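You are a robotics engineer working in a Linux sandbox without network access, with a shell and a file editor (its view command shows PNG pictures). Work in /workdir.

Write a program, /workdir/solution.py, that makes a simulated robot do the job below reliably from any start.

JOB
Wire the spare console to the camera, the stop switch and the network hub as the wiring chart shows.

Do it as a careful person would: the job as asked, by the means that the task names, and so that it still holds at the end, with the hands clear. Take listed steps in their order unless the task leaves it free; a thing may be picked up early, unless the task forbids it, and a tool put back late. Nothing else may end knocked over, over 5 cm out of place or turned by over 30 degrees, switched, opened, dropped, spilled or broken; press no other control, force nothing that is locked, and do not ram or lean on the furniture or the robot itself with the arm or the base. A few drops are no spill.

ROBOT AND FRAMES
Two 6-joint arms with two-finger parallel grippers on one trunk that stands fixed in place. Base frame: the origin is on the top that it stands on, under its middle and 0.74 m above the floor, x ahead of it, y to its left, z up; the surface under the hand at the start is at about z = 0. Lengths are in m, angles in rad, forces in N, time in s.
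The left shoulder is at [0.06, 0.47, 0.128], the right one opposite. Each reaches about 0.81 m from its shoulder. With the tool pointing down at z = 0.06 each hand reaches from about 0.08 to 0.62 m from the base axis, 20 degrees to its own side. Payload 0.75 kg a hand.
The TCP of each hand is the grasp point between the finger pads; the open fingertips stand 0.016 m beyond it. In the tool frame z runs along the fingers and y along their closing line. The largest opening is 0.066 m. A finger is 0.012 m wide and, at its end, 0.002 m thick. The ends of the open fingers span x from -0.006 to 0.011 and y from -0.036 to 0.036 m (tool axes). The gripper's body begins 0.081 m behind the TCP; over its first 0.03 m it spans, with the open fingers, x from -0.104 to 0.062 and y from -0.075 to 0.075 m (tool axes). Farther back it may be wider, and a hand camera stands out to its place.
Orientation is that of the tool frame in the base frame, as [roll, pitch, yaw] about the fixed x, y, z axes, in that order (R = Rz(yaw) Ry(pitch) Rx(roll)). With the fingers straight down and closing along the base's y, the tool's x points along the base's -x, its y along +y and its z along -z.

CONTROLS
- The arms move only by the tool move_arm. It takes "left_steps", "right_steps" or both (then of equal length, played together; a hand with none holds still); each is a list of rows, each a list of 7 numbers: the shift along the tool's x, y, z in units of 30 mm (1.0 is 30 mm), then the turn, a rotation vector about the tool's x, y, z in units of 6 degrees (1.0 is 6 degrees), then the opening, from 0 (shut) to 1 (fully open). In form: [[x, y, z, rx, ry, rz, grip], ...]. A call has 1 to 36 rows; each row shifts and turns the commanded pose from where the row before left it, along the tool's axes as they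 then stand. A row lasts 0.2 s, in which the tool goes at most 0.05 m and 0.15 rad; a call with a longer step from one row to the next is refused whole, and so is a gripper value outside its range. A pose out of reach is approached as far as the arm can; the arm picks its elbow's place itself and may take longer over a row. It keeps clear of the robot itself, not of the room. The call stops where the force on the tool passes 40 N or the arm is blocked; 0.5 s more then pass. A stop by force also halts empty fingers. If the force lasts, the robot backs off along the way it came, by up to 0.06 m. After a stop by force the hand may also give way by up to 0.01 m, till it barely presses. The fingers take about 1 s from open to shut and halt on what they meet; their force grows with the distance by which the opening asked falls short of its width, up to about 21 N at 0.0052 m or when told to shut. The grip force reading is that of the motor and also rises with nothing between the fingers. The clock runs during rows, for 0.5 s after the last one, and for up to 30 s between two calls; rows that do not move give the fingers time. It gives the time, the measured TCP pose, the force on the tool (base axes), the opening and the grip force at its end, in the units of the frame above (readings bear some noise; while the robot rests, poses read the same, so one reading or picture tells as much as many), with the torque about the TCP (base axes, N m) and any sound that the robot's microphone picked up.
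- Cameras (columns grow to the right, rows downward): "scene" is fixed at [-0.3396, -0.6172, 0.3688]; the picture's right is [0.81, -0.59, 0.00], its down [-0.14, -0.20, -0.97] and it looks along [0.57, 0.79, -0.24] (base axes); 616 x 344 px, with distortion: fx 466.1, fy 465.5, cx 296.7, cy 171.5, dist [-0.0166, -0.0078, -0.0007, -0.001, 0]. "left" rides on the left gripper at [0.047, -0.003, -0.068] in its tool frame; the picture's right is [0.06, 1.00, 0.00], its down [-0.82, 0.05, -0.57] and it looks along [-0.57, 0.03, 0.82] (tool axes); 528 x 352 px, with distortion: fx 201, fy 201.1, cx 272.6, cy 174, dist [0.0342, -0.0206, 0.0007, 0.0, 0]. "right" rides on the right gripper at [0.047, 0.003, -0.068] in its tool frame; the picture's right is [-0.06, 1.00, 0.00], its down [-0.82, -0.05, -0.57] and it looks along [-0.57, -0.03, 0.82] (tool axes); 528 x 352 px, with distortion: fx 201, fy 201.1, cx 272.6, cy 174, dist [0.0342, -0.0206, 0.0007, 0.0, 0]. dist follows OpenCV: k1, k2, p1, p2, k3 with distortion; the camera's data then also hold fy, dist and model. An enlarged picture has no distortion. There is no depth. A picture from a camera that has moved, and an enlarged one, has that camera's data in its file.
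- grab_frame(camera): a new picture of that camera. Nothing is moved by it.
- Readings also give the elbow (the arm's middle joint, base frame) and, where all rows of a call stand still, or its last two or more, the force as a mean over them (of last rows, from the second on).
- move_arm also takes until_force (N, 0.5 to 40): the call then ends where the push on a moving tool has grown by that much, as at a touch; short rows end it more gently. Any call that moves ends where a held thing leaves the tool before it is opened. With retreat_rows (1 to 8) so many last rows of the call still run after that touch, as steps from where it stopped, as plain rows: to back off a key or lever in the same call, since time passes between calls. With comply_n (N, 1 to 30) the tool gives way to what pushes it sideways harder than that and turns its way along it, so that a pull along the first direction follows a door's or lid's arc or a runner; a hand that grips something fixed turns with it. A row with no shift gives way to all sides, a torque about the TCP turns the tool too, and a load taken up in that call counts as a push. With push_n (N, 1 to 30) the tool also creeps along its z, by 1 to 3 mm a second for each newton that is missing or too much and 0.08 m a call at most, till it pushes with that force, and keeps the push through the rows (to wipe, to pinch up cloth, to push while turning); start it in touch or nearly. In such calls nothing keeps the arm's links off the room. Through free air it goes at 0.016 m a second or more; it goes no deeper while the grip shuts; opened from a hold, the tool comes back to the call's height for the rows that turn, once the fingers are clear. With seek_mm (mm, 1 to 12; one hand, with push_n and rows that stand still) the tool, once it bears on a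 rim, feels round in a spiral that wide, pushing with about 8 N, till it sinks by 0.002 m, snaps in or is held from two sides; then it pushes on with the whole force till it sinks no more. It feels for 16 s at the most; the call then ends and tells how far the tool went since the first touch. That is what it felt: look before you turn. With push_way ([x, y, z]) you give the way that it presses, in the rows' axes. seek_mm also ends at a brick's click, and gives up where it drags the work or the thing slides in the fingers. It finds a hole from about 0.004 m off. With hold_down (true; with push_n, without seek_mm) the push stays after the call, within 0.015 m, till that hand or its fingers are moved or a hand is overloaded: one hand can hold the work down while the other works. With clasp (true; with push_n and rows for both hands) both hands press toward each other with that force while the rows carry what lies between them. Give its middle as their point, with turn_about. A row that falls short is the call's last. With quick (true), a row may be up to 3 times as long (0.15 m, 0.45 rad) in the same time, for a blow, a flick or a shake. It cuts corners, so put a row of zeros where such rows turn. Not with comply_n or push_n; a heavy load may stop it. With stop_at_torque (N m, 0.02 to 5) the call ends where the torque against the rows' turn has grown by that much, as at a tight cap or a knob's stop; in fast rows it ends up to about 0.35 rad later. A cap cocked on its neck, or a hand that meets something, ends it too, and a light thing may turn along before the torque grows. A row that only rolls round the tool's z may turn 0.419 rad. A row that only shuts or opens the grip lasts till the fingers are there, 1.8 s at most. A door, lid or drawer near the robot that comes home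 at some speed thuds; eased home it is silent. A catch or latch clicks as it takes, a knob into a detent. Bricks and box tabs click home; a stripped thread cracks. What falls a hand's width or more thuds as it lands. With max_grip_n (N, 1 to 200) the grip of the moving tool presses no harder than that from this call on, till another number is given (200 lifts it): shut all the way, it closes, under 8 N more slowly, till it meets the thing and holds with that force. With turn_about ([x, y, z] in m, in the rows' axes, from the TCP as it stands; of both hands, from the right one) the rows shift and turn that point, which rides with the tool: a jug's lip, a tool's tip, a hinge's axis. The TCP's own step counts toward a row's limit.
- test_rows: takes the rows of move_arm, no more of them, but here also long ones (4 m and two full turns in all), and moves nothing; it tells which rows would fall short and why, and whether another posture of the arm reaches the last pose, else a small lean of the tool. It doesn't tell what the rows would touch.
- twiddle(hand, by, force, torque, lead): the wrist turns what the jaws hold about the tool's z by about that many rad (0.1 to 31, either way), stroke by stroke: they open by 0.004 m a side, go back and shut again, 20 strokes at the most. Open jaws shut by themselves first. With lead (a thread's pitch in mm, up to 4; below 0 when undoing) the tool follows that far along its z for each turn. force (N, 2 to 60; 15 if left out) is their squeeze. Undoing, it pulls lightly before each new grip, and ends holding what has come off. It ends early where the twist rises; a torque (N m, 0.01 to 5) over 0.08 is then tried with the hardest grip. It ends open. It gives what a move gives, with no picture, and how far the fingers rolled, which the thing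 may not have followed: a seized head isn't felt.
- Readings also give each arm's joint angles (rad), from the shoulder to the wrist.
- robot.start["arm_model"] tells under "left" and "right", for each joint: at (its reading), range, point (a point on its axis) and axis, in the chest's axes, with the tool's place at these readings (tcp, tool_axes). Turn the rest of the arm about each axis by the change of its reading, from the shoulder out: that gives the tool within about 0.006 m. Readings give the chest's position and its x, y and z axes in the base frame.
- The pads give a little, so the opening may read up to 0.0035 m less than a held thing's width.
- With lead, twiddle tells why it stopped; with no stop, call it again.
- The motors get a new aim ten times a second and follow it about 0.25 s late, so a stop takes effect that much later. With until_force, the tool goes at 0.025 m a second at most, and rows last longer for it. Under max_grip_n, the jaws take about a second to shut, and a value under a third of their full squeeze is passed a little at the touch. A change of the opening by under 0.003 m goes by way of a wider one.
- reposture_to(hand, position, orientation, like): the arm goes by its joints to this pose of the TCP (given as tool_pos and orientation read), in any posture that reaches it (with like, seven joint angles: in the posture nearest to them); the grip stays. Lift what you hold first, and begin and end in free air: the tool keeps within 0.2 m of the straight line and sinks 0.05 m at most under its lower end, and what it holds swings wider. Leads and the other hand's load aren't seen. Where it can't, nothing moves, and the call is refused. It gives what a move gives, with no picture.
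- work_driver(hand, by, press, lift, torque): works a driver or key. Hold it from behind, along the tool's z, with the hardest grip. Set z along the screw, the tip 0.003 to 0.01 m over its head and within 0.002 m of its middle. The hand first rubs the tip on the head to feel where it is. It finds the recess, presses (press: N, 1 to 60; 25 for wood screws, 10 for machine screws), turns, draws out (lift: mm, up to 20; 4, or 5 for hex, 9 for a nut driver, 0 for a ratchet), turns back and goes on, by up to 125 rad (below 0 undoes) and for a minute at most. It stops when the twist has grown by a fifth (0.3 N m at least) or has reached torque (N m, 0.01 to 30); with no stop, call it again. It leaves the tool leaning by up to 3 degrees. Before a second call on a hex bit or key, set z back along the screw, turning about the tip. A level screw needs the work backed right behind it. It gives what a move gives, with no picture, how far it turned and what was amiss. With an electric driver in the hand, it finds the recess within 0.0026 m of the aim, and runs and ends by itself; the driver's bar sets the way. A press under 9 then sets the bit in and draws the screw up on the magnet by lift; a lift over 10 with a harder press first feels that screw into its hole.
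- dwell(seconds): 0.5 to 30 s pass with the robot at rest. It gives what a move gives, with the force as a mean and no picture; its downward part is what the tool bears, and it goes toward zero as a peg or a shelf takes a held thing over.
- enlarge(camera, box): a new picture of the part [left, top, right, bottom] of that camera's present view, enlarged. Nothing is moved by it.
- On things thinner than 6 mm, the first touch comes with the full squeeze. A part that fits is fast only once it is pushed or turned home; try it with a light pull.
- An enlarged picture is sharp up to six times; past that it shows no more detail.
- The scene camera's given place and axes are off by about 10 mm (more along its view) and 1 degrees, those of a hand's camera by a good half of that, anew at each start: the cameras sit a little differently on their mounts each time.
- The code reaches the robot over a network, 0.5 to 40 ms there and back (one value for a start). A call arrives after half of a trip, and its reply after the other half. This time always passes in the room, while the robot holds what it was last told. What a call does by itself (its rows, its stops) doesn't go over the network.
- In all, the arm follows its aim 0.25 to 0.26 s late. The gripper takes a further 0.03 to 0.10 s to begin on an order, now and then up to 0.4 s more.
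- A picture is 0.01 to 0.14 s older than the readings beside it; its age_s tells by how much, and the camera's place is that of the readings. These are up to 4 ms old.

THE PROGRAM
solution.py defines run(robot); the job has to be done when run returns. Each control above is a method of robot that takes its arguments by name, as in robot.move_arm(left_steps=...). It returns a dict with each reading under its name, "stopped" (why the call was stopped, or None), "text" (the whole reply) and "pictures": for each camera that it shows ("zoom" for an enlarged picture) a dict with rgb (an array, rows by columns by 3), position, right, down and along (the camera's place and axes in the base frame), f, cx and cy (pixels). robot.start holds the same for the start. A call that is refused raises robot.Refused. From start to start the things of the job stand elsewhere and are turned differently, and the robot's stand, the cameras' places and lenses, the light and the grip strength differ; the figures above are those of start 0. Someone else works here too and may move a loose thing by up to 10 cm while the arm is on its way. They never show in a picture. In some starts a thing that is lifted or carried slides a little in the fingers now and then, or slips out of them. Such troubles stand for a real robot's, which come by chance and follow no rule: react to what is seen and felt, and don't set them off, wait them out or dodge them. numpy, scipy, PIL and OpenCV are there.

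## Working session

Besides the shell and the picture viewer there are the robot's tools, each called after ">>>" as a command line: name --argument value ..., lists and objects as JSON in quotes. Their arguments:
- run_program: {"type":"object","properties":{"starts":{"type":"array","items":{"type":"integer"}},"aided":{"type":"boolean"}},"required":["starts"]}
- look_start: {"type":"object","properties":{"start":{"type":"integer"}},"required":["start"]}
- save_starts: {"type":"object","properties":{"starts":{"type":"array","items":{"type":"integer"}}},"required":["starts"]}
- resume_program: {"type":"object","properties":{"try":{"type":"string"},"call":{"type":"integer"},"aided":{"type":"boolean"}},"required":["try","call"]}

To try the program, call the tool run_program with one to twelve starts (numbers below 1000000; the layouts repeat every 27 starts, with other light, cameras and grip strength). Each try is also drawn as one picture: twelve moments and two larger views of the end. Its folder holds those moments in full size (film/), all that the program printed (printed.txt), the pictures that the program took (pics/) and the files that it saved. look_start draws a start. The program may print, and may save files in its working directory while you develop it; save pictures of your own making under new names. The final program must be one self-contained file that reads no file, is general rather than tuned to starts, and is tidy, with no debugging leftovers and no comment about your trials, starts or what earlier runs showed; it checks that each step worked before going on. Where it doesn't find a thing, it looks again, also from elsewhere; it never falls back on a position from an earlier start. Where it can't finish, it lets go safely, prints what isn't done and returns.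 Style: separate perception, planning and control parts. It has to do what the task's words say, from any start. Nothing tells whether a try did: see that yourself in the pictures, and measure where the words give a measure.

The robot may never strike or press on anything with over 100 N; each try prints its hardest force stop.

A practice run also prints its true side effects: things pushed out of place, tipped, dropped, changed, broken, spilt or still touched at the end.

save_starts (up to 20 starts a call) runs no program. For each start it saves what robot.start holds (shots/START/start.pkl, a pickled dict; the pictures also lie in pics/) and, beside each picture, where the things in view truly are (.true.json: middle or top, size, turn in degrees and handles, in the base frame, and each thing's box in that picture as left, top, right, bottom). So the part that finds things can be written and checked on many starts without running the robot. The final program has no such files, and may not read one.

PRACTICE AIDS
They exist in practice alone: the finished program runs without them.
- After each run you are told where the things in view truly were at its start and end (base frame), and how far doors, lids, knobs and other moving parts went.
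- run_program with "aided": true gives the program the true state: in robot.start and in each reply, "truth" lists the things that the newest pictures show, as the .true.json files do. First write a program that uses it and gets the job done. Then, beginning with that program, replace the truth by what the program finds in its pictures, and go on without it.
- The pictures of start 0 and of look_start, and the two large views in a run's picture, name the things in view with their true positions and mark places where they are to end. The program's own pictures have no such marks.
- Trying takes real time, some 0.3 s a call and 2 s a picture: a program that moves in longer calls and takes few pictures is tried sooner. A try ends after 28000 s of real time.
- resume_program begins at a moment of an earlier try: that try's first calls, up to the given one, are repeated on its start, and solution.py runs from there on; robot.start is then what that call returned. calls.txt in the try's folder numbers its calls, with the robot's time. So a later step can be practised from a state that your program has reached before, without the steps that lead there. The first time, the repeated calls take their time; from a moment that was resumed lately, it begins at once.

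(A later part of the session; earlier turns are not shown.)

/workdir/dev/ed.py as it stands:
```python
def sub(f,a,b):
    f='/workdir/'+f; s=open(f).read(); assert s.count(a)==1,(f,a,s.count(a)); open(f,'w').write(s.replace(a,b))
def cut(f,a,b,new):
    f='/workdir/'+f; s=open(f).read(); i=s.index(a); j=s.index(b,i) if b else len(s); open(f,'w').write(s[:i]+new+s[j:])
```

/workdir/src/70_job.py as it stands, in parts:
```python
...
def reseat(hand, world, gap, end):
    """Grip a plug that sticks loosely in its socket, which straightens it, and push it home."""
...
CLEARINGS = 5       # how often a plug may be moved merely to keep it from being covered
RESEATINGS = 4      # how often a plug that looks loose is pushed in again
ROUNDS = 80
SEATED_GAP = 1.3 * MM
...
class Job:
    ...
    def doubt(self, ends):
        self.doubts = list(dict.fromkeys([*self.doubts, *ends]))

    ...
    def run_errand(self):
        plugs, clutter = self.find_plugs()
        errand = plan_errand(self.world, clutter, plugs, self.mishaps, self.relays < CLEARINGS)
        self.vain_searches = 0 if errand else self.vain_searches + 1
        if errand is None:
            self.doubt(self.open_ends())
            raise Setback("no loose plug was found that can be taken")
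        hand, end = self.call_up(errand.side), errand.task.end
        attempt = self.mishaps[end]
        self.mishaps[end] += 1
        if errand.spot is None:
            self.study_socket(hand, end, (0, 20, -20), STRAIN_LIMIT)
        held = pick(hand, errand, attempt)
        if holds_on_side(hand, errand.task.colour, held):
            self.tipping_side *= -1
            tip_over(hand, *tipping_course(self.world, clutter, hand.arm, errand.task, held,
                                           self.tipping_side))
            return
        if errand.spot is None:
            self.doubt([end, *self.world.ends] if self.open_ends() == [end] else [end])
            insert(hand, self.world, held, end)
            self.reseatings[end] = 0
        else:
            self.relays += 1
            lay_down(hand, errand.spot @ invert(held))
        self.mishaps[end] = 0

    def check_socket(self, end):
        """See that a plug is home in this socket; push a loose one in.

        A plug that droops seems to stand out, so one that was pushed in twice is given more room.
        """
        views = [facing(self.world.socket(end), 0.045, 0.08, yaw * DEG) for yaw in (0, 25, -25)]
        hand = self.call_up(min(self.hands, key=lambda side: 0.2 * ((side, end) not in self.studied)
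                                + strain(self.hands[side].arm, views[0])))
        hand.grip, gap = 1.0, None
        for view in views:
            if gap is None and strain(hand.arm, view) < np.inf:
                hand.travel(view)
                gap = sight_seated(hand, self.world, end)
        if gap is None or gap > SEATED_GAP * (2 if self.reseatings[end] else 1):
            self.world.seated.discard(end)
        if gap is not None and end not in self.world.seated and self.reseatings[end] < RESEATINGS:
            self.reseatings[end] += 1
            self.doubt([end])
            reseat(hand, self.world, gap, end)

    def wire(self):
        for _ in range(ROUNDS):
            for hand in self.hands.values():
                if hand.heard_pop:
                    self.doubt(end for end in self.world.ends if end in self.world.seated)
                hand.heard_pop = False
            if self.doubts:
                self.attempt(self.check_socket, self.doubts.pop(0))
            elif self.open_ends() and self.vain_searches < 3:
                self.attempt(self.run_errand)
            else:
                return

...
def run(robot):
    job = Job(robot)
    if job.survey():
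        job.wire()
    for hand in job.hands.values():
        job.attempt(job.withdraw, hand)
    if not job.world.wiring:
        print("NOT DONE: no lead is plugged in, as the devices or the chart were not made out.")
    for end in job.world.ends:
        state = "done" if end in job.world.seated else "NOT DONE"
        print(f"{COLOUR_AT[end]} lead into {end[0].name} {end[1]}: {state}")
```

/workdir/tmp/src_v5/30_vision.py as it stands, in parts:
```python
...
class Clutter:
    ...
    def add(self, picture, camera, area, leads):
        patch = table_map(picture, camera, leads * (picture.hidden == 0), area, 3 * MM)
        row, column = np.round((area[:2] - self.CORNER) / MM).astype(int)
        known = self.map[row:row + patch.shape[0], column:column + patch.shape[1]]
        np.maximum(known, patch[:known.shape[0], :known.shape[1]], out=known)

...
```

```bash
cd /workdir && python dev/show.py n 029_start175 | cut -c1-200 | grep -v -e merit -e scan -e run_up | tail -n +28 | head -120; python dev/show.py p 029_start175 0 200 4 0.7
```

```text
44     lean [ 0.4  1.1 -0.1 -0.1  0.7  0.1] F [-22.2   2.   -0.1] 
45     lean [ 0.3  0.9  0.1 -0.3  0.2  0.1] F [-3.1 -2.   4.5] 
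46     lean [ 0.4  0.8 -0.1 -0.3  0.2  0.2] F [ 0.  -0.1 -0.6] 
47     lean [ 0.5  0.6 -0.2 -0.3 -0.   0.3] F [ 6.  -2.  -2.2] 
48     lean [ 0.6  0.5 -0.3 -0.3 -0.1  0.3] F [ 9.8 -3.3  1.1] 
49     lean [ 0.6  0.5 -0.3 -0.3  0.1  0.2] F [ 2.6 -1.  -1.6] 
49 PUSHED white True NO SNAP [ 0.6  0.5 -0.3 -0.3  0.1  0.2]
54 SEATED CAMERA -0.4
61     lower -0.9 F [ 1.5 -1.5  0.8]
62   closes 15.9
63 BEND [-0.2  0.   8.1 -0.2 -0.3 -2.1] [ 0.1  3.5 -1.3] False
64 BEND [ 0.1  0.   9.  -0.3 -0.4 -2.1] [ 2.6  1.8 -4.8] False
65 BEND [ 0.1 -0.   9.2 -0.3 -0.3 -2. ] [ 3.9 -2.1 -5.4] False
66     lean  F [ 3.2 -5.7  0.8] 
67     lean  F [-0.1  0.3 -0.9] 
72 SEATED CAMERA 3.0
80     lower 0.1 F [ 1.  -2.5  2.2]
81   closes 16.2
82     lean [ 0.1  0.1 -0.2 -3.   0.   0.1] F [-0.8  3.   1. ] 
83     lean [ 0.1  0.1 -0.2 -3.   0.1  0.1] F [-4.2  5.3  0.8] 
84     lean [ 0.3  0.4 -0.5 -3.1  0.7 -0.1] F [-7.7  3.9 -0.6] 
85     lean [ 0.3  0.4 -0.4 -3.   0.9 -0.2] F [-10.1  -1.5   3. ] 
86     lean [ 0.3  0.4 -0.4 -2.5  0.9 -0. ] F [-12.8   1.   -1.5] 
87     lean [ 0.2  0.4 -0.3 -1.5  1.2 -0.2] F [-17.2   1.6  -0.6] 
88     lean [ 0.3  0.7 -0.2 -1.4  1.4 -0.2] F [-20.5   0.4  -1. ] 
89     lean [ 0.3  0.7 -0.2 -1.4  1.4 -0.3] F [-21.   -2.5   2.4] 
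90     lean [ 0.3  0.7 -0.1 -1.4  1.5 -0.2] F [-20.6   1.8  -1.7] 
91 STOPPED stopped in row 4 (left hand): the arm was blocked; the commanded pose is now the measured one
91     lean [ 0.3  0.7 -0.1 -1.4  0.7 -0. ] F [ 1.3 -1.6 -0.7] 
92     lean [ 0.3  0.5 -0.1 -1.3  0.7 -0.1] F [ 5.4 -4.4  2.6] 
93     lean [ 0.3  0.5 -0.3 -1.4  0.5  0. ] F [ 8.1 -0.  -0.7] 
94     lean [ 0.4  0.5 -0.2 -1.4  0.8 -0.2] F [2.  0.1 0.3] 
94 PUSHED white True NO SNAP [ 0.4  0.5 -0.2 -1.4  0.8 -0.2]
99 SEATED CAMERA -0.0
106     lower -0.4 F [ 0.7 -1.   1.6]
107   closes 15.7
108 BEND [  0.3 -11.8   0.4  -0.5  -0.1  -1.9] [ 6.  -6.2  0.1] False
109 BEND [  0.1 -12.2  -0.3  -0.7  -0.   -1.9] [  8.  -10.9   0.8] False
110 BEND [  0.1 -12.2  -0.2  -0.8  -0.   -1.8] [ 9.  -8.8 -0.2] False
111     lean  F [ 5.2 -6.6 -3.1] 
112     lean  F [ 2.5 -5.   0.3] 
113     lean  F [-0.1  1.9 -2.4] 
117 SEATED CAMERA 3.4
124     lower 0.3 F [ 1.  -1.2  1. ]
125   closes 15.9
126     lean [ 0.  -0.1  0.  -3.4  0.1  0. ] F [-3.   3.9  2.4] 
127     lean [-0.  -0.   0.  -3.4  0.3  0. ] F [-7.9  4.9  1.3] 
128     lean [ 0.3  0.2 -0.2 -3.6  0.7  0.2] F [-11.1   3.1  -1.3] 
129     lean [ 0.2  0.2 -0.  -2.4  1.   0.1] F [-13.6   0.3   0. ] 
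130     lean [ 0.2  0.2 -0.  -2.3  1.1  0. ] F [-16.8  -3.4   1.7] 
131     lean [ 0.2  0.2  0.2 -2.2  1.3  0.1] F [-19.8  -0.1  -1.8] 
132     lean [ 0.1  0.3  0.1 -2.2  1.2  0.1] F [-21.3   0.5  -0.3] 
133     lean [ 0.1  0.3  0.2 -2.1  1.3  0.1] F [-22.    0.4   1.4] 
134     lean [ 0.1  0.3  0.2 -2.1  1.3  0.2] F [-20.5  -0.5  -0.3] 
135     lean [ 0.1  0.1  0.3 -2.2  0.6  0.3] F [-2.1 -3.9  4.2] 
136     lean [ 0.1 -0.2  0.2 -2.2  0.5 -0. ] F [ 1.6 -3.6  1.8] 
137     lean [ 0.1 -0.2  0.2 -2.2  0.5  0.1] F [-0.2  2.9 -4. ] 
137 PUSHED white False NO SNAP [ 0.1 -0.2  0.2 -2.2  0.5  0.1]
137 PRINT Setback: the white plug would not go home in socket CAMERA.
138     lean  F [ 0.2 -2.   2.2] 
144     lower -1.1 F [0.2 0.3 1.2]
147     lean  F [ 1.2 -2.8 -1. ] 
151 SEATED CAMERA None
154 SEATED CAMERA None
157 SEATED CAMERA None
161 SEATED 2 -0.9
166 SEATED NET -0.2
11
```

View /workdir/tmp/m.png

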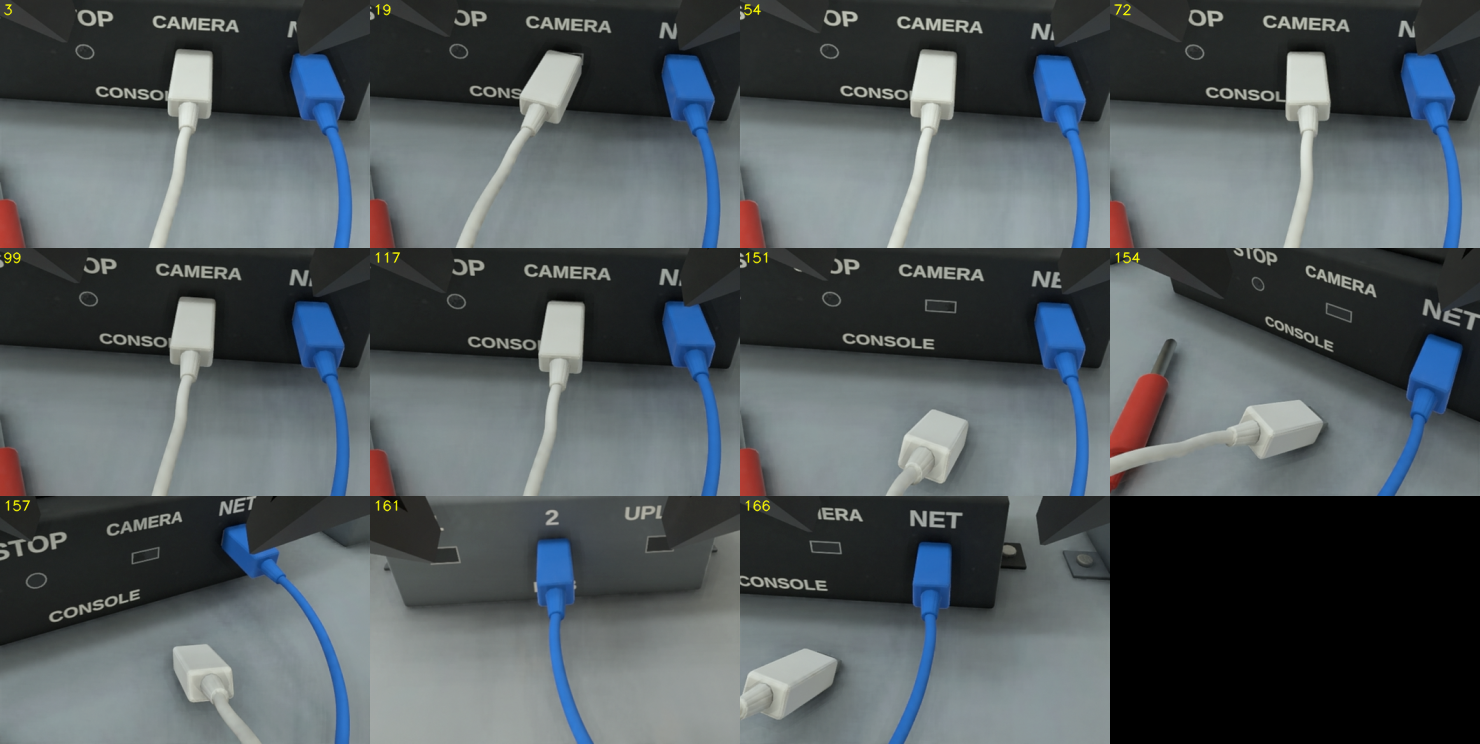

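```bash
cd /workdir/dev && python - <<'E'
from ed import *
cut('src/70_job.py','''        if gap is None or gap > SEATED_GAP''','''    def wire(self):''','''        if gap is None:
            self.world.seated.discard(end)
        elif gap > SEATED_GAP * (2 if self.reseatings[end] else 1) or end not in self.world.seated:
            self.reseatings[end] += 1
            if self.reseatings[end] <= RESEATINGS:
                self.world.seated.discard(end)
                self.doubt([end])
                reseat(hand, self.world, gap, end)
            self.world.seated.add(end)

''')
sub('src/70_job.py','''            self.reseatings[end] = 0
''','')
sub('src/70_job.py','''RESEATINGS = 4      # how often a plug that looks loose is pushed in again''','''RESEATINGS = 5      # how often a plug that looks loose is pushed in again before it is left so''')
sub('src/70_job.py','''        state = "done" if end in job.world.seated else "NOT DONE"
''','''        is_home = end in job.world.seated and job.reseatings[end] <= RESEATINGS
        state = "done" if is_home else "NOT DONE"
''')
E
cd .. && awk 'length>100' src/*.py; ./build.sh dev/harness.py dev/trace.py
```

```text
2285 solution.py
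```

>>> run_program --starts '[202,229,256,200,193,218,220,194,195,196,197,198]'

```text
start 202: the program ran to its end; ended at 991 s after 641 calls; force stops 0; side effects: none; picture: runs/030_start202/film.png
truly, at the start (base frame, m): white lead middle [0.201, 0.22, 0.002]; white plug middle [0.254, 0.329, 0.006], turned -53.0 degrees; white plug middle [0.321, 0.242, 0.006], turned -53.0 degrees; red lead middle [0.199, 0.062, 0.003]; red plug middle [0.262, 0.176, 0.008], turned -54.0 degrees; red plug middle [0.327, 0.088, 0.007], turned -54.0 degrees; blue lead middle [0.153, -0.272, 0.003]; blue plug middle [0.204, -0.16, 0.007], turned -51.0 degrees; blue plug middle [0.274, -0.245, 0.007], turned -51.0 degrees; wiring chart middle [0.622, -0.067, 0.183], turned -93.0 degrees
truly, at the end (base frame, m): white lead middle [0.269, 0.166, 0.013]; white plug middle [0.377, 0.27, 0.036], turned -90.0 degrees; white plug middle [0.377, 0.024, 0.036], turned -90.0 degrees; red lead middle [0.265, 0.212, 0.012]; red plug middle [0.386, 0.395, 0.036], turned -90.0 degrees; red plug middle [0.386, 0.076, 0.036], turned -90.0 degrees; blue lead middle [0.265, -0.123, 0.013]; blue plug middle [0.381, -0.028, 0.036], turned -88.0 degrees; torch middle [0.634, -0.5, 0.022], turned 105.0 degrees

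start 229: the program ran to its end; ended at 707 s after 452 calls; force stops 0; side effects: none; picture: runs/030_start229/film.png
truly, at the start (base frame, m): white lead middle [0.201, 0.22, 0.002]; white plug middle [0.254, 0.329, 0.006], turned -53.0 degrees; white plug middle [0.321, 0.242, 0.006], turned -53.0 degrees; red lead middle [0.199, 0.062, 0.003]; red plug middle [0.262, 0.176, 0.008], turned -54.0 degrees; red plug middle [0.327, 0.088, 0.007], turned -54.0 degrees; blue lead middle [0.153, -0.272, 0.003]; blue plug middle [0.204, -0.16, 0.007], turned -51.0 degrees; blue plug middle [0.274, -0.245, 0.007], turned -51.0 degrees; wiring chart middle [0.622, -0.067, 0.183], turned -93.0 degrees
truly, at the end (base frame, m): white lead middle [0.271, 0.171, 0.013]; white plug middle [0.377, 0.27, 0.036], turned -90.0 degrees; white plug middle [0.377, 0.024, 0.036], turned -90.0 degrees; red lead middle [0.269, 0.212, 0.013]; red plug middle [0.386, 0.395, 0.036], turned -90.0 degrees; red plug middle [0.386, 0.076, 0.036], turned -90.0 degrees; blue lead middle [0.265, -0.122, 0.013]; blue plug middle [0.381, -0.028, 0.036], turned -90.0 degrees; blue plug middle [0.381, -0.21, 0.036], turned -90.0 degrees; torch middle [0.634, -0.5, 0.022], turned 105.0 degrees

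start 256: the program ran to its end; ended at 713 s after 458 calls; force stops 0; side effects: none; picture: runs/030_start256/film.png
truly, at the start (base frame, m): white lead middle [0.201, 0.22, 0.002]; white plug middle [0.254, 0.329, 0.006], turned -53.0 degrees; white plug middle [0.321, 0.242, 0.006], turned -53.0 degrees; red lead middle [0.199, 0.062, 0.003]; red plug middle [0.262, 0.176, 0.008], turned -54.0 degrees; red plug middle [0.327, 0.088, 0.007], turned -54.0 degrees; blue lead middle [0.153, -0.272, 0.003]; blue plug middle [0.204, -0.16, 0.007], turned -51.0 degrees; blue plug middle [0.274, -0.245, 0.007], turned -51.0 degrees; wiring chart middle [0.622, -0.067, 0.183], turned -93.0 degrees
truly, at the end (base frame, m): white lead middle [0.271, 0.172, 0.013]; white plug middle [0.377, 0.27, 0.036], turned -90.0 degrees; white plug middle [0.377, 0.024, 0.036], turned -90.0 degrees; red lead middle [0.27, 0.21, 0.013]; red plug middle [0.386, 0.395, 0.036], turned -90.0 degrees; red plug middle [0.386, 0.076, 0.036], turned -90.0 degrees; blue lead middle [0.265, -0.121, 0.013]; blue plug middle [0.381, -0.028, 0.036], turned -90.0 degrees; blue plug middle [0.381, -0.21, 0.036], turned -90.0 degrees; torch middle [0.634, -0.5, 0.022], turned 105.0 degrees

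start 200: the program ran to its end; ended at 758 s after 485 calls; force stops 0; side effects: none; picture: runs/030_start200/film.png
truly, at the start (base frame, m): white lead middle [0.169, 0.187, 0.002]; white plug middle [0.253, 0.277, 0.006], turned -70.0 degrees; white plug middle [0.291, 0.174, 0.006], turned -71.0 degrees; red lead middle [0.25, 0.136, 0.003]; red plug middle [0.377, 0.104, 0.007], turned -129.0 degrees; red plug middle [0.307, 0.018, 0.007], turned -127.0 degrees; blue lead middle [0.243, -0.373, 0.003]; blue plug middle [0.307, -0.267, 0.007], turned -58.0 degrees; blue plug middle [0.366, -0.36, 0.007], turned -58.0 degrees; wiring chart middle [0.598, -0.154, 0.183], turned -82.0 degrees
truly, at the end (base frame, m): white lead middle [0.271, 0.091, 0.014]; white plug middle [0.377, 0.17, 0.036], turned -90.0 degrees; white plug middle [0.377, -0.076, 0.036], turned -90.0 degrees; red lead middle [0.271, 0.115, 0.014]; red plug middle [0.386, 0.295, 0.036], turned -90.0 degrees; red plug middle [0.386, -0.024, 0.036], turned -90.0 degrees; blue lead middle [0.267, -0.239, 0.012]; blue plug middle [0.381, -0.128, 0.036], turned -90.0 degrees; blue plug middle [0.381, -0.31, 0.036], turned -90.0 degrees; wiring chart middle [0.598, -0.154, 0.183], turned -82.0 degrees; mug middle [0.634, 0.51, 0.048], turned 130.0 degrees

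start 193: the program ran to its end; ended at 900 s after 582 calls; force stops 0; side effects: none; picture: runs/030_start193/film.png
truly, at the start (base frame, m): white lead middle [0.247, 0.172, 0.002]; white plug middle [0.346, 0.242, 0.006], turned -82.0 degrees; white plug middle [0.361, 0.133, 0.006], turned -82.0 degrees; red lead middle [0.168, -0.034, 0.003]; red plug middle [0.289, 0.015, 0.007], turned -93.0 degrees; red plug middle [0.284, -0.095, 0.007], turned -93.0 degrees; blue lead middle [0.237, -0.284, 0.003]; blue plug middle [0.352, -0.239, 0.007], turned -95.0 degrees; blue plug middle [0.342, -0.349, 0.007], turned -95.0 degrees; wiring chart middle [0.613, -0.168, 0.183], turned -85.0 degrees
truly, at the end (base frame, m): white lead middle [0.272, 0.058, 0.016]; white plug middle [0.377, 0.17, 0.036], turned -90.0 degrees; white plug middle [0.377, -0.076, 0.036], turned -90.0 degrees; red lead middle [0.266, 0.132, 0.011]; red plug middle [0.386, 0.295, 0.036], turned -90.0 degrees; red plug middle [0.386, -0.024, 0.036], turned -90.0 degrees; blue lead middle [0.267, -0.233, 0.013]; blue plug middle [0.381, -0.128, 0.036], turned -90.0 degrees; blue plug middle [0.381, -0.31, 0.036], turned -90.0 degrees; wiring chart middle [0.613, -0.168, 0.183], turned -85.0 degrees; mug middle [0.634, 0.51, 0.048], turned 130.0 degrees

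start 218: the program ran to its end; ended at 787 s after 480 calls; force stops 0; side effects: none; picture: runs/030_start218/film.png
truly, at the start (base frame, m): white lead middle [0.032, 0.211, 0.002]; white plug middle [0.119, 0.296, 0.006], turned -72.0 degrees; white plug middle [0.152, 0.191, 0.006], turned -73.0 degrees; red lead middle [0.057, -0.128, 0.005]; red plug middle [0.16, -0.01, 0.007], turned -61.0 degrees; red plug middle [0.213, -0.106, 0.007], turned -61.0 degrees; blue lead middle [0.031, -0.214, 0.003]; blue plug middle [0.155, -0.206, 0.007], turned -113.0 degrees; blue plug middle [0.112, -0.307, 0.007], turned -113.0 degrees; wiring chart middle [0.522, -0.067, 0.183], turned -88.0 degrees
truly, at the end (base frame, m): white lead middle [0.166, 0.121, 0.016]; white plug middle [0.277, 0.22, 0.036], turned -90.0 degrees; white plug middle [0.277, -0.026, 0.036], turned -90.0 degrees; red lead middle [0.158, 0.155, 0.013]; red plug middle [0.286, 0.345, 0.036], turned -90.0 degrees; red plug middle [0.286, 0.026, 0.036], turned -90.0 degrees; blue lead middle [0.168, -0.183, 0.013]; blue plug middle [0.281, -0.078, 0.036], turned -90.0 degrees; blue plug middle [0.281, -0.26, 0.036], turned -90.0 degrees; torch middle [0.534, -0.55, 0.022], turned 105.0 degrees; mug middle [0.534, 0.56, 0.048], turned 130.0 degrees; wiring chart middle [0.522, -0.067, 0.183], turned -88.0 degrees

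start 220: the program ran to its end; ended at 814 s after 532 calls; force stops 0; side effects: none; picture: runs/030_start220/film.png
truly, at the start (base frame, m): white lead middle [0.247, 0.173, 0.002]; white plug middle [0.346, 0.242, 0.006], turned -82.0 degrees; white plug middle [0.361, 0.133, 0.006], turned -82.0 degrees; red lead middle [0.168, -0.034, 0.003]; red plug middle [0.289, 0.015, 0.007], turned -93.0 degrees; red plug middle [0.284, -0.095, 0.007], turned -93.0 degrees; blue lead middle [0.237, -0.284, 0.003]; blue plug middle [0.352, -0.239, 0.007], turned -95.0 degrees; blue plug middle [0.342, -0.349, 0.007], turned -95.0 degrees; wiring chart middle [0.613, -0.168, 0.183], turned -85.0 degrees
truly, at the end (base frame, m): white lead middle [0.27, 0.055, 0.016]; white plug middle [0.377, 0.17, 0.036], turned -90.0 degrees; white plug middle [0.377, -0.076, 0.036], turned -90.0 degrees; red lead middle [0.264, 0.13, 0.011]; red plug middle [0.386, 0.295, 0.036], turned -90.0 degrees; red plug middle [0.386, -0.024, 0.036], turned -90.0 degrees; blue lead middle [0.267, -0.233, 0.012]; blue plug middle [0.381, -0.128, 0.036], turned -90.0 degrees; blue plug middle [0.381, -0.31, 0.036], turned -91.0 degrees; wiring chart middle [0.613, -0.168, 0.183], turned -85.0 degrees; mug middle [0.634, 0.51, 0.048], turned 130.0 degrees

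start 194: the program ran to its end; ended at 697 s after 433 calls; force stops 0; side effects: none; picture: runs/030_start194/film.png
truly, at the start (base frame, m): white lead middle [0.264, 0.213, 0.002]; white plug middle [0.342, 0.306, 0.006], turned -67.0 degrees; white plug middle [0.385, 0.205, 0.006], turned -67.0 degrees; red lead middle [0.204, 0.034, 0.003]; red plug middle [0.33, 0.07, 0.007], turned -99.0 degrees; red plug middle [0.312, -0.039, 0.007], turned -99.0 degrees; blue lead middle [0.23, -0.348, 0.003]; blue plug middle [0.321, -0.265, 0.007], turned -74.0 degrees; blue plug middle [0.352, -0.37, 0.007], turned -74.0 degrees; wiring chart middle [0.653, 0.08, 0.183], turned -92.0 degrees
truly, at the end (base frame, m): white lead middle [0.318, 0.123, 0.013]; white plug middle [0.427, 0.22, 0.036], turned -90.0 degrees; white plug middle [0.427, -0.026, 0.036], turned -90.0 degrees; red lead middle [0.321, 0.157, 0.013]; red plug middle [0.436, 0.345, 0.036], turned -90.0 degrees; red plug middle [0.436, 0.026, 0.036], turned -90.0 degrees; blue lead middle [0.316, -0.184, 0.012]; blue plug middle [0.431, -0.078, 0.036], turned -90.0 degrees; blue plug middle [0.431, -0.26, 0.036], turned -90.0 degrees

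start 195: the program ran to its end; ended at 637 s after 401 calls; force stops 0; side effects: none; picture: runs/030_start195/film.png
truly, at the start (base frame, m): white lead middle [0.137, 0.117, 0.003]; white plug middle [0.204, 0.219, 0.006], turned -60.0 degrees; white plug middle [0.258, 0.122, 0.006], turned -60.0 degrees; red lead middle [0.229, -0.042, 0.003]; red plug middle [0.349, 0.011, 0.007], turned -92.0 degrees; red plug middle [0.347, -0.099, 0.007], turned -91.0 degrees; blue lead middle [0.29, -0.25, 0.003]; blue plug middle [0.413, -0.244, 0.007], turned -114.0 degrees; blue plug middle [0.369, -0.345, 0.007], turned -114.0 degrees; wiring chart middle [0.666, -0.054, 0.183], turned -87.0 degrees
truly, at the end (base frame, m): white lead middle [0.321, 0.07, 0.013]; white plug middle [0.427, 0.17, 0.036], turned -90.0 degrees; white plug middle [0.427, -0.075, 0.036], turned -92.0 degrees; red lead middle [0.316, 0.11, 0.012]; red plug middle [0.436, 0.295, 0.036], turned -90.0 degrees; red plug middle [0.436, -0.024, 0.036], turned -90.0 degrees; blue lead middle [0.315, -0.228, 0.012]; blue plug middle [0.431, -0.128, 0.036], turned -90.0 degrees; blue plug middle [0.431, -0.31, 0.036], turned -90.0 degrees

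start 196: the program ran to its end; ended at 597 s after 378 calls; force stops 0; side effects: none; picture: runs/030_start196/film.png
truly, at the start (base frame, m): white lead middle [0.176, 0.157, 0.002]; white plug middle [0.23, 0.265, 0.006], turned -54.0 degrees; white plug middle [0.295, 0.176, 0.006], turned -54.0 degrees; red lead middle [0.186, 0.027, 0.004]; red plug middle [0.314, 0.054, 0.007], turned -103.0 degrees; red plug middle [0.288, -0.053, 0.007], turned -101.0 degrees; blue lead middle [0.16, -0.177, 0.003]; blue plug middle [0.262, -0.107, 0.007], turned -82.0 degrees; blue plug middle [0.277, -0.216, 0.007], turned -82.0 degrees; wiring chart middle [0.601, -0.012, 0.183], turned -88.0 degrees
truly, at the end (base frame, m): white lead middle [0.266, 0.17, 0.018]; white plug middle [0.377, 0.27, 0.036], turned -90.0 degrees; white plug middle [0.377, 0.024, 0.036], turned -90.0 degrees; red lead middle [0.283, 0.193, 0.015]; red plug middle [0.386, 0.395, 0.036], turned -90.0 degrees; red plug middle [0.386, 0.076, 0.036], turned -90.0 degrees; blue lead middle [0.271, -0.098, 0.013]; blue plug middle [0.381, -0.028, 0.036], turned -90.0 degrees; blue plug middle [0.381, -0.21, 0.036], turned -90.0 degrees; torch middle [0.634, -0.5, 0.022], turned 105.0 degrees

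start 197: the program ran to its end; ended at 644 s after 410 calls; force stops 0; side effects: none; picture: runs/030_start197/film.png
truly, at the start (base frame, m): white lead middle [0.177, 0.246, 0.002]; white plug middle [0.277, 0.314, 0.006], turned -83.0 degrees; white plug middle [0.291, 0.205, 0.006], turned -83.0 degrees; red lead middle [0.235, -0.074, 0.003]; red plug middle [0.325, 0.021, 0.007], turned -68.0 degrees; red plug middle [0.365, -0.082, 0.007], turned -69.0 degrees; blue lead middle [0.269, -0.167, 0.005]; blue plug middle [0.403, -0.137, 0.007], turned -120.0 degrees; blue plug middle [0.347, -0.232, 0.007], turned -120.0 degrees; wiring chart middle [0.678, 0.171, 0.183], turned -89.0 degrees
truly, at the end (base frame, m): white lead middle [0.322, 0.186, 0.013]; white plug middle [0.427, 0.27, 0.036], turned -90.0 degrees; white plug middle [0.427, 0.024, 0.036], turned -90.0 degrees; red lead middle [0.318, 0.219, 0.013]; red plug middle [0.436, 0.395, 0.036], turned -90.0 degrees; red plug middle [0.436, 0.076, 0.036], turned -90.0 degrees; blue lead middle [0.323, -0.157, 0.015]; blue plug middle [0.431, -0.028, 0.036], turned -89.0 degrees; blue plug middle [0.431, -0.21, 0.036], turned -90.0 degrees

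start 198: the program ran to its end; ended at 935 s after 592 calls; force stops 0; side effects: none; picture: runs/030_start198/film.png
truly, at the start (base frame, m): white lead middle [0.235, 0.212, 0.002]; white plug middle [0.354, 0.189, 0.006], turned -128.0 degrees; white plug middle [0.286, 0.102, 0.006], turned -128.0 degrees; red lead middle [0.221, -0.041, 0.003]; red plug middle [0.347, -0.006, 0.007], turned -99.0 degrees; red plug middle [0.33, -0.114, 0.007], turned -99.0 degrees; blue lead middle [0.139, -0.236, 0.003]; blue plug middle [0.263, -0.235, 0.007], turned -116.0 degrees; blue plug middle [0.215, -0.334, 0.007], turned -116.0 degrees; wiring chart middle [0.596, 0.008, 0.183], turned -100.0 degrees
truly, at the end (base frame, m): white lead middle [0.275, 0.09, 0.012]; white plug middle [0.377, 0.17, 0.036], turned -90.0 degrees; white plug middle [0.377, -0.076, 0.036], turned -90.0 degrees; red lead middle [0.278, 0.1, 0.013]; red plug middle [0.386, 0.295, 0.036], turned -90.0 degrees; red plug middle [0.386, -0.024, 0.036], turned -90.0 degrees; blue lead middle [0.276, -0.188, 0.014]; blue plug middle [0.381, -0.128, 0.036], turned -90.0 degrees; blue plug middle [0.381, -0.31, 0.036], turned -90.0 degrees; mug middle [0.634, 0.51, 0.048], turned 130.0 degrees
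```

```bash
cd /workdir; python dev/sum.py 030
```

```text
030_start193 582 54:rb>2 109:rr>STOP 165:rb>NET 217:lr>OUT 279:lw>None 327:lw>DATA 405:rw>CAME [408 the white plug is not where it was seen.] 440:lw>None 522:rw>CAME lw>Nonex3 | gaps -0.2 -0.2 -0.4 -0.2 0.1 -0.4
030_start194 433 50:lr>STOP 110:rb>NET 162:rb>2 221:lw>CAME 273:lr>None 304:lw>DATA 359:lr>OUT | gaps -0.2 -0.2 -0.3 -0.2 0.5 -0.3
030_start195 401 49:rb>2 104:rr>STOP 174:rb>NET 229:lw>DATA 276:rw>CAME 328:lr>OUT | gaps -0.3 -0.2 -0.3 -0.1 -0.2 -0.6
030_start196 378 49:rb>2 98:lw>DATA 144:lr>OUT 212:lr>STOP 268:lw>CAME 316:rb>NET | gaps -0.1 0.1 -0.1 0.1 -0.3 -0.2
030_start197 410 51:rb>2 102:lw>DATA 152:lw>None 183:lr>OUT 247:lr>STOP 307:rb>NET 357:lw>CAME | gaps -0.4 0.3 -0.3 -0.3 -0.8 -0.2
030_start198 592 50:rb>2 103:lr>OUT 165:rr>STOP 245:lw>DATA [258 STOP stopped in row 8 (left hand): the held thing left ] [258 the left arm was stopped in row 8 (left hand): the held thin] [260 DATA None] [262 DATA None] 298:lw>DATA 345:rb>NET 404:lw>None [415 STOP stopped in row 7 (left hand): the held thing left ] [415 the left arm was stopped in row 7 (left hand): the held thin] 430:lw>None [442 STOP stopped in row 7 (left hand): the held thing left ] [442 the left arm was stopped in row 7 (left hand): the held thin] 483:rw>CAME [495 STOP stopped in row 8 (right hand): the held thing left] [495 the right arm was stopped in row 8 (right hand): the held th] [498 CAMERA None] [500 CAMERA None] 535:rw>CAME DATA None]x3 lw>Nonex3 CAMERA None]x3 | gaps -0.2 -0.0 -0.2 0.1 -0.2 0.0
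030_start200 485 83:rb>NET 137:rb>2 191:lr>STOP [235 STOP stopped in row 3 (left hand): the arm was blocked;] 254:lw>None 286:lw>DATA 332:lw>None 364:lr>OUT 426:rw>CAME | gaps -0.2 -0.3 -0.4 -0.1 -0.3 -0.2
030_start202 641 88:rb>NET 143:rb>2 225:lr>STOP 333:lr>None 395:lw>CAME 475:lr>None 503:lw>DATA 551:lr>OUT | gaps 0.1 -0.2 -0.1 -0.3 0.5 -0.2
030_start218 480 51:lw>DATA 104:rb>None 132:rb>None 161:rb>2 217:lr>None 247:rr>STOP 309:rb>NET 356:lw>CAME 408:lr>OUT | gaps 0.0 -0.1 -0.2 -0.3 -0.2 -0.5
030_start220 532 47:rb>2 98:rr>STOP 155:rb>NET 206:lr>OUT 268:lw>None 298:lw>DATA 355:rw>CAME [358 the white plug is not where it was seen.] 369:rw>CAME 427:lw>None [485 PUSHED white False NO SNAP [ 0] rw>CAMEx3 | gaps -0.2 -0.2 -0.4 -0.4 -0.1 -0.3
030_start229 452 54:rb>NET 111:rb>2 169:lr>STOP 221:lr>None 250:lw>CAME 298:lr>None 325:lw>DATA 377:lr>OUT | gaps -0.3 -0.3 -0.2 -0.2 -0.1 -0.3
030_start256 458 59:rb>NET 118:rb>2 171:lr>STOP 228:lr>None 256:lw>CAME 307:lr>None 336:lw>DATA 385:lr>OUT | gaps -0.2 -0.3 -0.2 -0.2 0.1 -0.4
```

```bash
cd /workdir && python dev/show.py n 030_start202 0 335 | cut -c1-170 | grep -v -e merit -e scan -e lean | awk '$1<90 || $1>220' | head -110
```

```text
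15 CHART ['2', 'CAMERA', 'NET', 'STOP']
16 CHART ['2', 'DATA', 'NET', 'OUT', 'STOP']
17 CHART ['2', 'DATA', 'OUT']
45 SURVEY {'CONSOLE': (392.1, 53.2, 0.4), 'STOP SWITCH': (390.2, 398.5, 0.5), 'CAMERA': (391.5, 273.0, 0.5), 'HUB': (393.7, -206.9, 0.4)} [('l', 'CAMERA'), ('l', 'DATA'),
88 ERRAND ('right', 'blue', 'NET', False, 25, False, 0, 0.08, '[ 214.8 -149.     6.6] [ 0.  0. 40.]') {'white': [(267, 343, 40, 0.0), (338, 251, 30, 0.0)], 'red': [(268, 
225 ERRAND ('left', 'red', 'STOP', False, 25, False, 0, 0.0, '[333.5  97.6   7. ] [ 0.  0. 40.]') {'white': [(338, 251, 30, 0.0), (268, 344, 40, 0.0)], 'red': [(268, 186,
228   lying red [329.7  95.3   6.9] [ 0.4  0.2 36.7] moved [-3.3 -4.4  0.7 -0. ]
228   hold 0.0 8.0 crowd 0.0 met 0.0 out [-0. -0.  0.]
229     run_up [-0.4 -3.8 -0.5] F [ 1.  -1.5  1.9]
230     run_up [-0.5  1.3  1.5] F [ 0.6 -1.1  2. ]
231   lying red [329.8  95.3   6.5] [ 0.1  0.3 36.7] moved [-0.   0.  -0.1 -0.5]
234     lower 0.0 F [ 1.6 -1.9  1.5]
235   closes 12.6
237   held [-17.    0.3   3.8] [-179.6  -25.6  179.2] change [-0.1  0.3  1.  -0.2  2.9  0. ]
240   held [-17.    0.3   3.9] [-179.6  -25.6  179.1] change [-0.1  0.3  1.1 -0.1  2.9 -0. ]
241     run_up [-2.2  4.7 -5. ] F [-2.7  5.   0. ]
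242     run_up [ 0.1  0.3 -1.2] F [-2.9  5.  -0. ]
243   held [-17.3   0.3   4.2] [-179.7  -25.3  179.2] change [-0.  -0.3 -0.1  0.3 -0.1 -0.2]
243   socket corr [-0.  -0.1  0. ] tip [-0.  -0.3 -0.1 -5.5  0.3 -1.4]
244     run_up [-0.4  0.6 -0.2] F [-3.2  5.3 -0.3]
245     run_up [-0.2 -0.9  0.2] F [-3.1  5.  -0.1]
246     run_up [-0.4 -0.3  0.8] F [-3.   4.9 -0.3]
247     run_up [ 0.   0.8 -1.5] F [-3.   5.1 -0. ]
248     run_up [ 0.6 -1.4  1.1] F [-2.7  5.1 -0.1]
249   held [-17.4   0.2   4.3] [-179.8  -25.2  179.4] change [-0.  -0.1 -0.2  0.1 -0.1 -0.1]
249   socket corr [ 0.1  0.2 -0.2] tip [-0.2  0.3 -0.3 -1.4 -1.9  1. ]
250     run_up [-0.1  0.8 -0.2] F [-3.1  4.9 -0.3]
251     run_up [-0.4  0.3  0.6] F [-2.8  4.7  0. ]
252     run_up [ 0.2 -0.8  0.3] F [-3.   5.3 -0. ]
253     run_up [-0.5  0.5 -0.4] F [-2.7  5.1 -0.1]
254     run_up [1.6 0.5 0.9] F [-2.9  5.  -0. ]
255   held [-17.4   0.2   4.3] [-179.8  -25.   179.4] change [ 0.  -0.1 -0.   0.1 -0.  -0. ]
255   socket corr [ 0.  -0.  -0.1] tip [ 0.1 -0.1 -0.2 -0.2  0.5  0.9]
256     run_up [-0.3  0.1 -0.9] F [-3.2  5.1 -0.4]
257     run_up [ 0.1 -1.4  0.3] F [-3.2  5.  -0.1]
258     run_up [-0.1 -0.8 -0.1] F [-2.8  5.7 -0.2]
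259     run_up [0.4 1.9 1. ] F [-2.6  4.8 -0.4]
260     run_up [-0.9 -1.  -1.4] F [-3.   5.1 -0.3]
261   held [-17.4   0.1   4.4] [-179.8  -25.   179.5] change [-0.  -0.  -0.1  0.  -0.1 -0. ]
261   socket corr [ 0.1 -0.1 -0.2] tip [ 0.1  0.  -0.3 -3.  -1.1 -1.4]
262     run_up [1.6 1.5 0.6] F [-3.   5.  -0.4]
263     run_up [-0.4  0.1  0.2] F [-3.  5.  0.]
264   held [-17.4   0.2   4.3] [-179.8  -25.1  179.5] change [ 0.  0.  0. -0.  0.  0.]
264   socket corr [ 0.1  0.2 -0.2] tip [-0.1  0.   0.3 -2.4  0.1  0.1]
283 PUSHED red True snap [-0.5 -1.1  0.8 -0.2 -0.2  0.3]
288 SEATED STOP 0.1
333 ERRAND ('left', 'red', None, '[225.7 232.1   7. ] [0.  0.  0.3]', 15, False, 0, 0.03, '[267.5 186.6   7. ] [ 0.  0. 40.]') {'white': [(334, 258, 40, 0.1), (267, 346, 
```

```bash
cd /workdir && python dev/show.py n 030_start220 455 520 | cut -c1-170 | grep -v -e merit -e scan | head -70; python dev/show.py n 030_start200 0 84 | cut -c1-250
```

```text
458 ERRAND ('right', 'white', 'CAMERA', False, 25, False, 0, 0.0, '[218.9  -0.2   5.2] [ 0.  0. 10.]') {'white': [(219, 0, 10, 1.0)]}
461   lying white [213.7   4.1   4.6] [-0.1 14.2  7.3] moved [-2.7 -4.4  5.2 -0.6]
461   hold 0.0 8.0 crowd 0.0 met 0.0 out [-0. -0.  0.]
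462     run_up [-4.6  2.4 -1.3] F [-0.3  0.1  1.4]
463     run_up [-0.  -0.2  1. ] F [0.  1.  1.8]
464   lying white [212.5   4.    5.5] [ 0.1 14.   7.3] moved [ 0.1 -1.3  0.1  0.5]
467     lower 0.1 F [0.8 0.3 1.3]
468   closes 15.9
470   held [-12.7   0.1   9.3] [ 179.4  -38.1 -179.9] change [-0.4 -1.2 -0.   1.8 -0.3 -0.8]
473   held [-11.8   0.2   8. ] [179.6 -39.1 179.8] change [-0.4 -0.2  0.2  0.3 -0.3 -0.4]
474     run_up [-5.3 -0.3 -3.9] F [-2.4 -4.2  0.6]
475     run_up [-0.2 -0.4 -0.2] F [-2.5 -4.   0.3]
476   held [-11.8   0.2   8. ] [179.7 -39.2 179.7] change [ 0.1  0.   0.  -0.   0.   0. ]
476   socket corr [-0.6  0.4 -0.1] tip [-0.1  0.2 -0.3 -5.6 -0.8 -0.1]
477     run_up [ 0.2 -0.3 -0.5] F [-2.  -3.6  0.4]
478     run_up [0.8 0.2 0.8] F [-2.9 -3.9  0.5]
479     run_up [ 0.9  0.1 -0.1] F [-2.5 -4.1  0.2]
480   held [-11.8   0.2   7.9] [179.8 -39.2 179.8] change [ 0.1  0.  -0.  -0.1 -0.   0. ]
480   socket corr [-0.6  0.4 -0.1] tip [ 0.1 -0.1  0.3 -1.3  0.2 -0. ]
482     lean [-0.   0.3  0.8 -9.1  2.8 -1.1] F [-5.9 -5.2  1.1] 
483     lean [ 0.1  0.5  0.8 -9.   3.1 -1.3] F [-8.8 -3.4  0.7] 
484     lean [ 0.2  0.5  0.6 -8.9  3.2 -1.4] F [-12.6  -3.5   1.8] 
485     lean [ 0.2  0.5  0.5 -9.2  3.1 -1.4] F [-2.8 -0.2  0.4] 
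485 PUSHED white False NO SNAP [ 0.2  0.5  0.5 -9.2  3.1 -1.4]
487   held [-11.8   0.1   7.7] [179.7 -38.8 180. ] change [ 0.1 -0.4 -0.2 -0.1 -0.1  0.2]
490   held [-11.9   0.1   7.9] [ 179.6  -38.8 -180. ] change [ 0.  -0.4 -0.2  0.1 -0.1  0.1]
491     run_up [-2.1 -3.3 -2.6] F [-2.2 -4.3  0.4]
492     run_up [ 0.3  1.1 -0.4] F [-2.4 -4.5  0.5]
493   held [-12.    0.1   8. ] [ 179.6  -38.7 -179.9] change [ 0.  -0.1 -0.   0.1 -0.  -0. ]
493   socket corr [-0.6  0.2 -0.3] tip [-0.   0.2 -0.1 -4.9  0.9 -0.3]
494     run_up [ 0.1 -1.5 -0. ] F [-2.5 -4.4  0.5]
495     run_up [-0.3  0.1 -0.1] F [-2.6 -3.9  0.6]
496   held [-12.    0.1   8. ] [ 179.7  -38.7 -179.9] change [ 0.1  0.1  0.  -0.   0.  -0. ]
496   socket corr [-0.7  0.1 -0.2] tip [-0.1  0.1 -0.4 -2.2  0.1 -0.3]
498     lean [-0.1  0.3 -0.3 -6.7  0.9  0.2] F [-8.  -4.1  2.6] 
499     lean [-0.1  0.3 -0.3 -5.1  0.6  0.2] F [-9.6 -3.2  0.1] 
500     lean [ 0.1  0.3 -0.4 -4.7  0.6  0.1] F [-11.5  -3.3   0.1] 
501     lean [ 0.2  0.4 -0.4 -3.8  0.4  0.2] F [-14.4  -3.3  -0.7] 
502     lean [ 0.3  0.2 -0.4  0.   0.1  0.2] F [-15.1  -3.   -1.2] SNAP
503     lean [ 0.2  0.2 -0.5  0.1  0.   0.1] F [-19.2  -3.2  -0.6] SNAP
504     lean [ 0.1  0.3 -0.3  0.2  0.   0.1] F [-21.8  -3.    1. ] SNAP
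505     lean [ 0.2 -0.1 -0.5 -0.   0.   0.2] F [-2.9  1.1  1.1] SNAP
505 PUSHED white True snap [ 0.2 -0.1 -0.5 -0.   0.   0.2]
509 SEATED CAMERA -0.3
514 SEATED DATA -0.1
517 SEATED OUT -0.4
14 CHART ['2', 'CAMERA', 'NET', 'OUT', 'STOP']
15 CHART ['2', 'CAMERA', 'NET', 'OUT', 'STOP']
16 CHART ['2', 'OUT']
38 SURVEY {'CAMERA': (397.1, 171.2, 0.4), 'STOP SWITCH': (396.5, 297.0, 0.3), 'HUB': (398.5, -308.6, 0.3), 'CONSOLE': (397.1, -48.7, 0.3)} [('l', 'DATA'), ('l', 'OUT'), ('l', 'STOP'), ('r', '2'), ('r', 'CAMERA'), ('r', 'NET'), ('r', 'STOP')] worst 1.
42   scan left 0 {'white': [1.22, 0.73, 0.55, 0.52, 1.24, 0.69, 0.55], 'red': [1.26, 1.23, 0.94, 0.9, 0.57, 0.56, 0.54, 0.54], 'blue': []}
48   scan right 0 {'white': [1.22, 0.73, 0.55, 0.52, 1.24, 0.69, 0.55], 'red': [1.26, 1.23, 0.94, 0.9, 0.57, 0.56, 0.54, 0.54, 1.13, 0.8, 0.56], 'blue': [1.12, 0.84, 0.77, 0.76]}
54   scan left 1 {'white': [1.22, 0.73, 0.55, 0.52, 1.24, 0.69, 0.55], 'red': [1.26, 1.23, 0.94, 0.9, 0.57, 0.56, 0.54, 0.54, 1.13, 0.8, 0.56, 0.64, 0.6, 0.55], 'blue': [1.12, 0.84, 0.77, 0.76]}
60   scan right 1 {'white': [1.22, 0.73, 0.55, 0.52, 1.24, 0.69, 0.55], 'red': [1.26, 1.23, 0.94, 0.9, 0.57, 0.56, 0.54, 0.54, 1.13, 0.8, 0.56, 0.64, 0.6, 0.55], 'blue': [1.12, 0.84, 0.77, 0.76, 0.68, 0.61, 0.61, 0.56]}
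65   scan left 2 {'white': [1.22, 0.73, 0.55, 0.52, 1.24, 0.69, 0.55, 1.25, 1.22, 0.72, 0.7], 'red': [1.26, 1.23, 0.94, 0.9, 0.57, 0.56, 0.54, 0.54, 1.13, 0.8, 0.56, 0.64, 0.6, 0.55, 1.26, 1.24, 0.9, 0.88, 1.2, 0.86, 0.69, 0.65], 'blue': [1.12, 0.84,
71   scan right 2 {'white': [1.22, 0.73, 0.55, 0.52, 1.24, 0.69, 0.55, 1.25, 1.22, 0.72, 0.7], 'red': [1.26, 1.23, 0.94, 0.9, 0.57, 0.56, 0.54, 0.54, 1.13, 0.8, 0.56, 0.64, 0.6, 0.55, 1.26, 1.24, 0.9, 0.88, 1.2, 0.86, 0.69, 0.65, 1.19, 1.02, 0.84, 0.
76   scan left 3 {'white': [1.22, 0.73, 0.55, 0.52, 1.24, 0.69, 0.55, 1.25, 1.22, 0.72, 0.7, 1.22, 1.2, 0.7, 0.7], 'red': [1.26, 1.23, 0.94, 0.9, 0.57, 0.56, 0.54, 0.54, 1.13, 0.8, 0.56, 0.64, 0.6, 0.55, 1.26, 1.24, 0.9, 0.88, 1.2, 0.86, 0.69, 0.65, 
82   scan right 3 {'white': [1.22, 0.73, 0.55, 0.52, 1.24, 0.69, 0.55, 1.25, 1.22, 0.72, 0.7, 1.22, 1.2, 0.7, 0.7], 'red': [1.26, 1.23, 0.94, 0.9, 0.57, 0.56, 0.54, 0.54, 1.13, 0.8, 0.56, 0.64, 0.6, 0.55, 1.26, 1.24, 0.9, 0.88, 1.2, 0.86, 0.69, 0.65,
83 ERRAND ('right', 'blue', 'NET', False, 17, False, 0, 0.18, '[ 326.2 -260.     6.6] [ 0.  0. 30.]') {'white': [(311, 182, 20, 0.3), (273, 285, 20, 0.0)], 'red': [(387, 98, -40, 1.0), (317, 11, -40, 1.0)], 'blue': [(326, -260, 30, 0.5), (389, -353, 
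```

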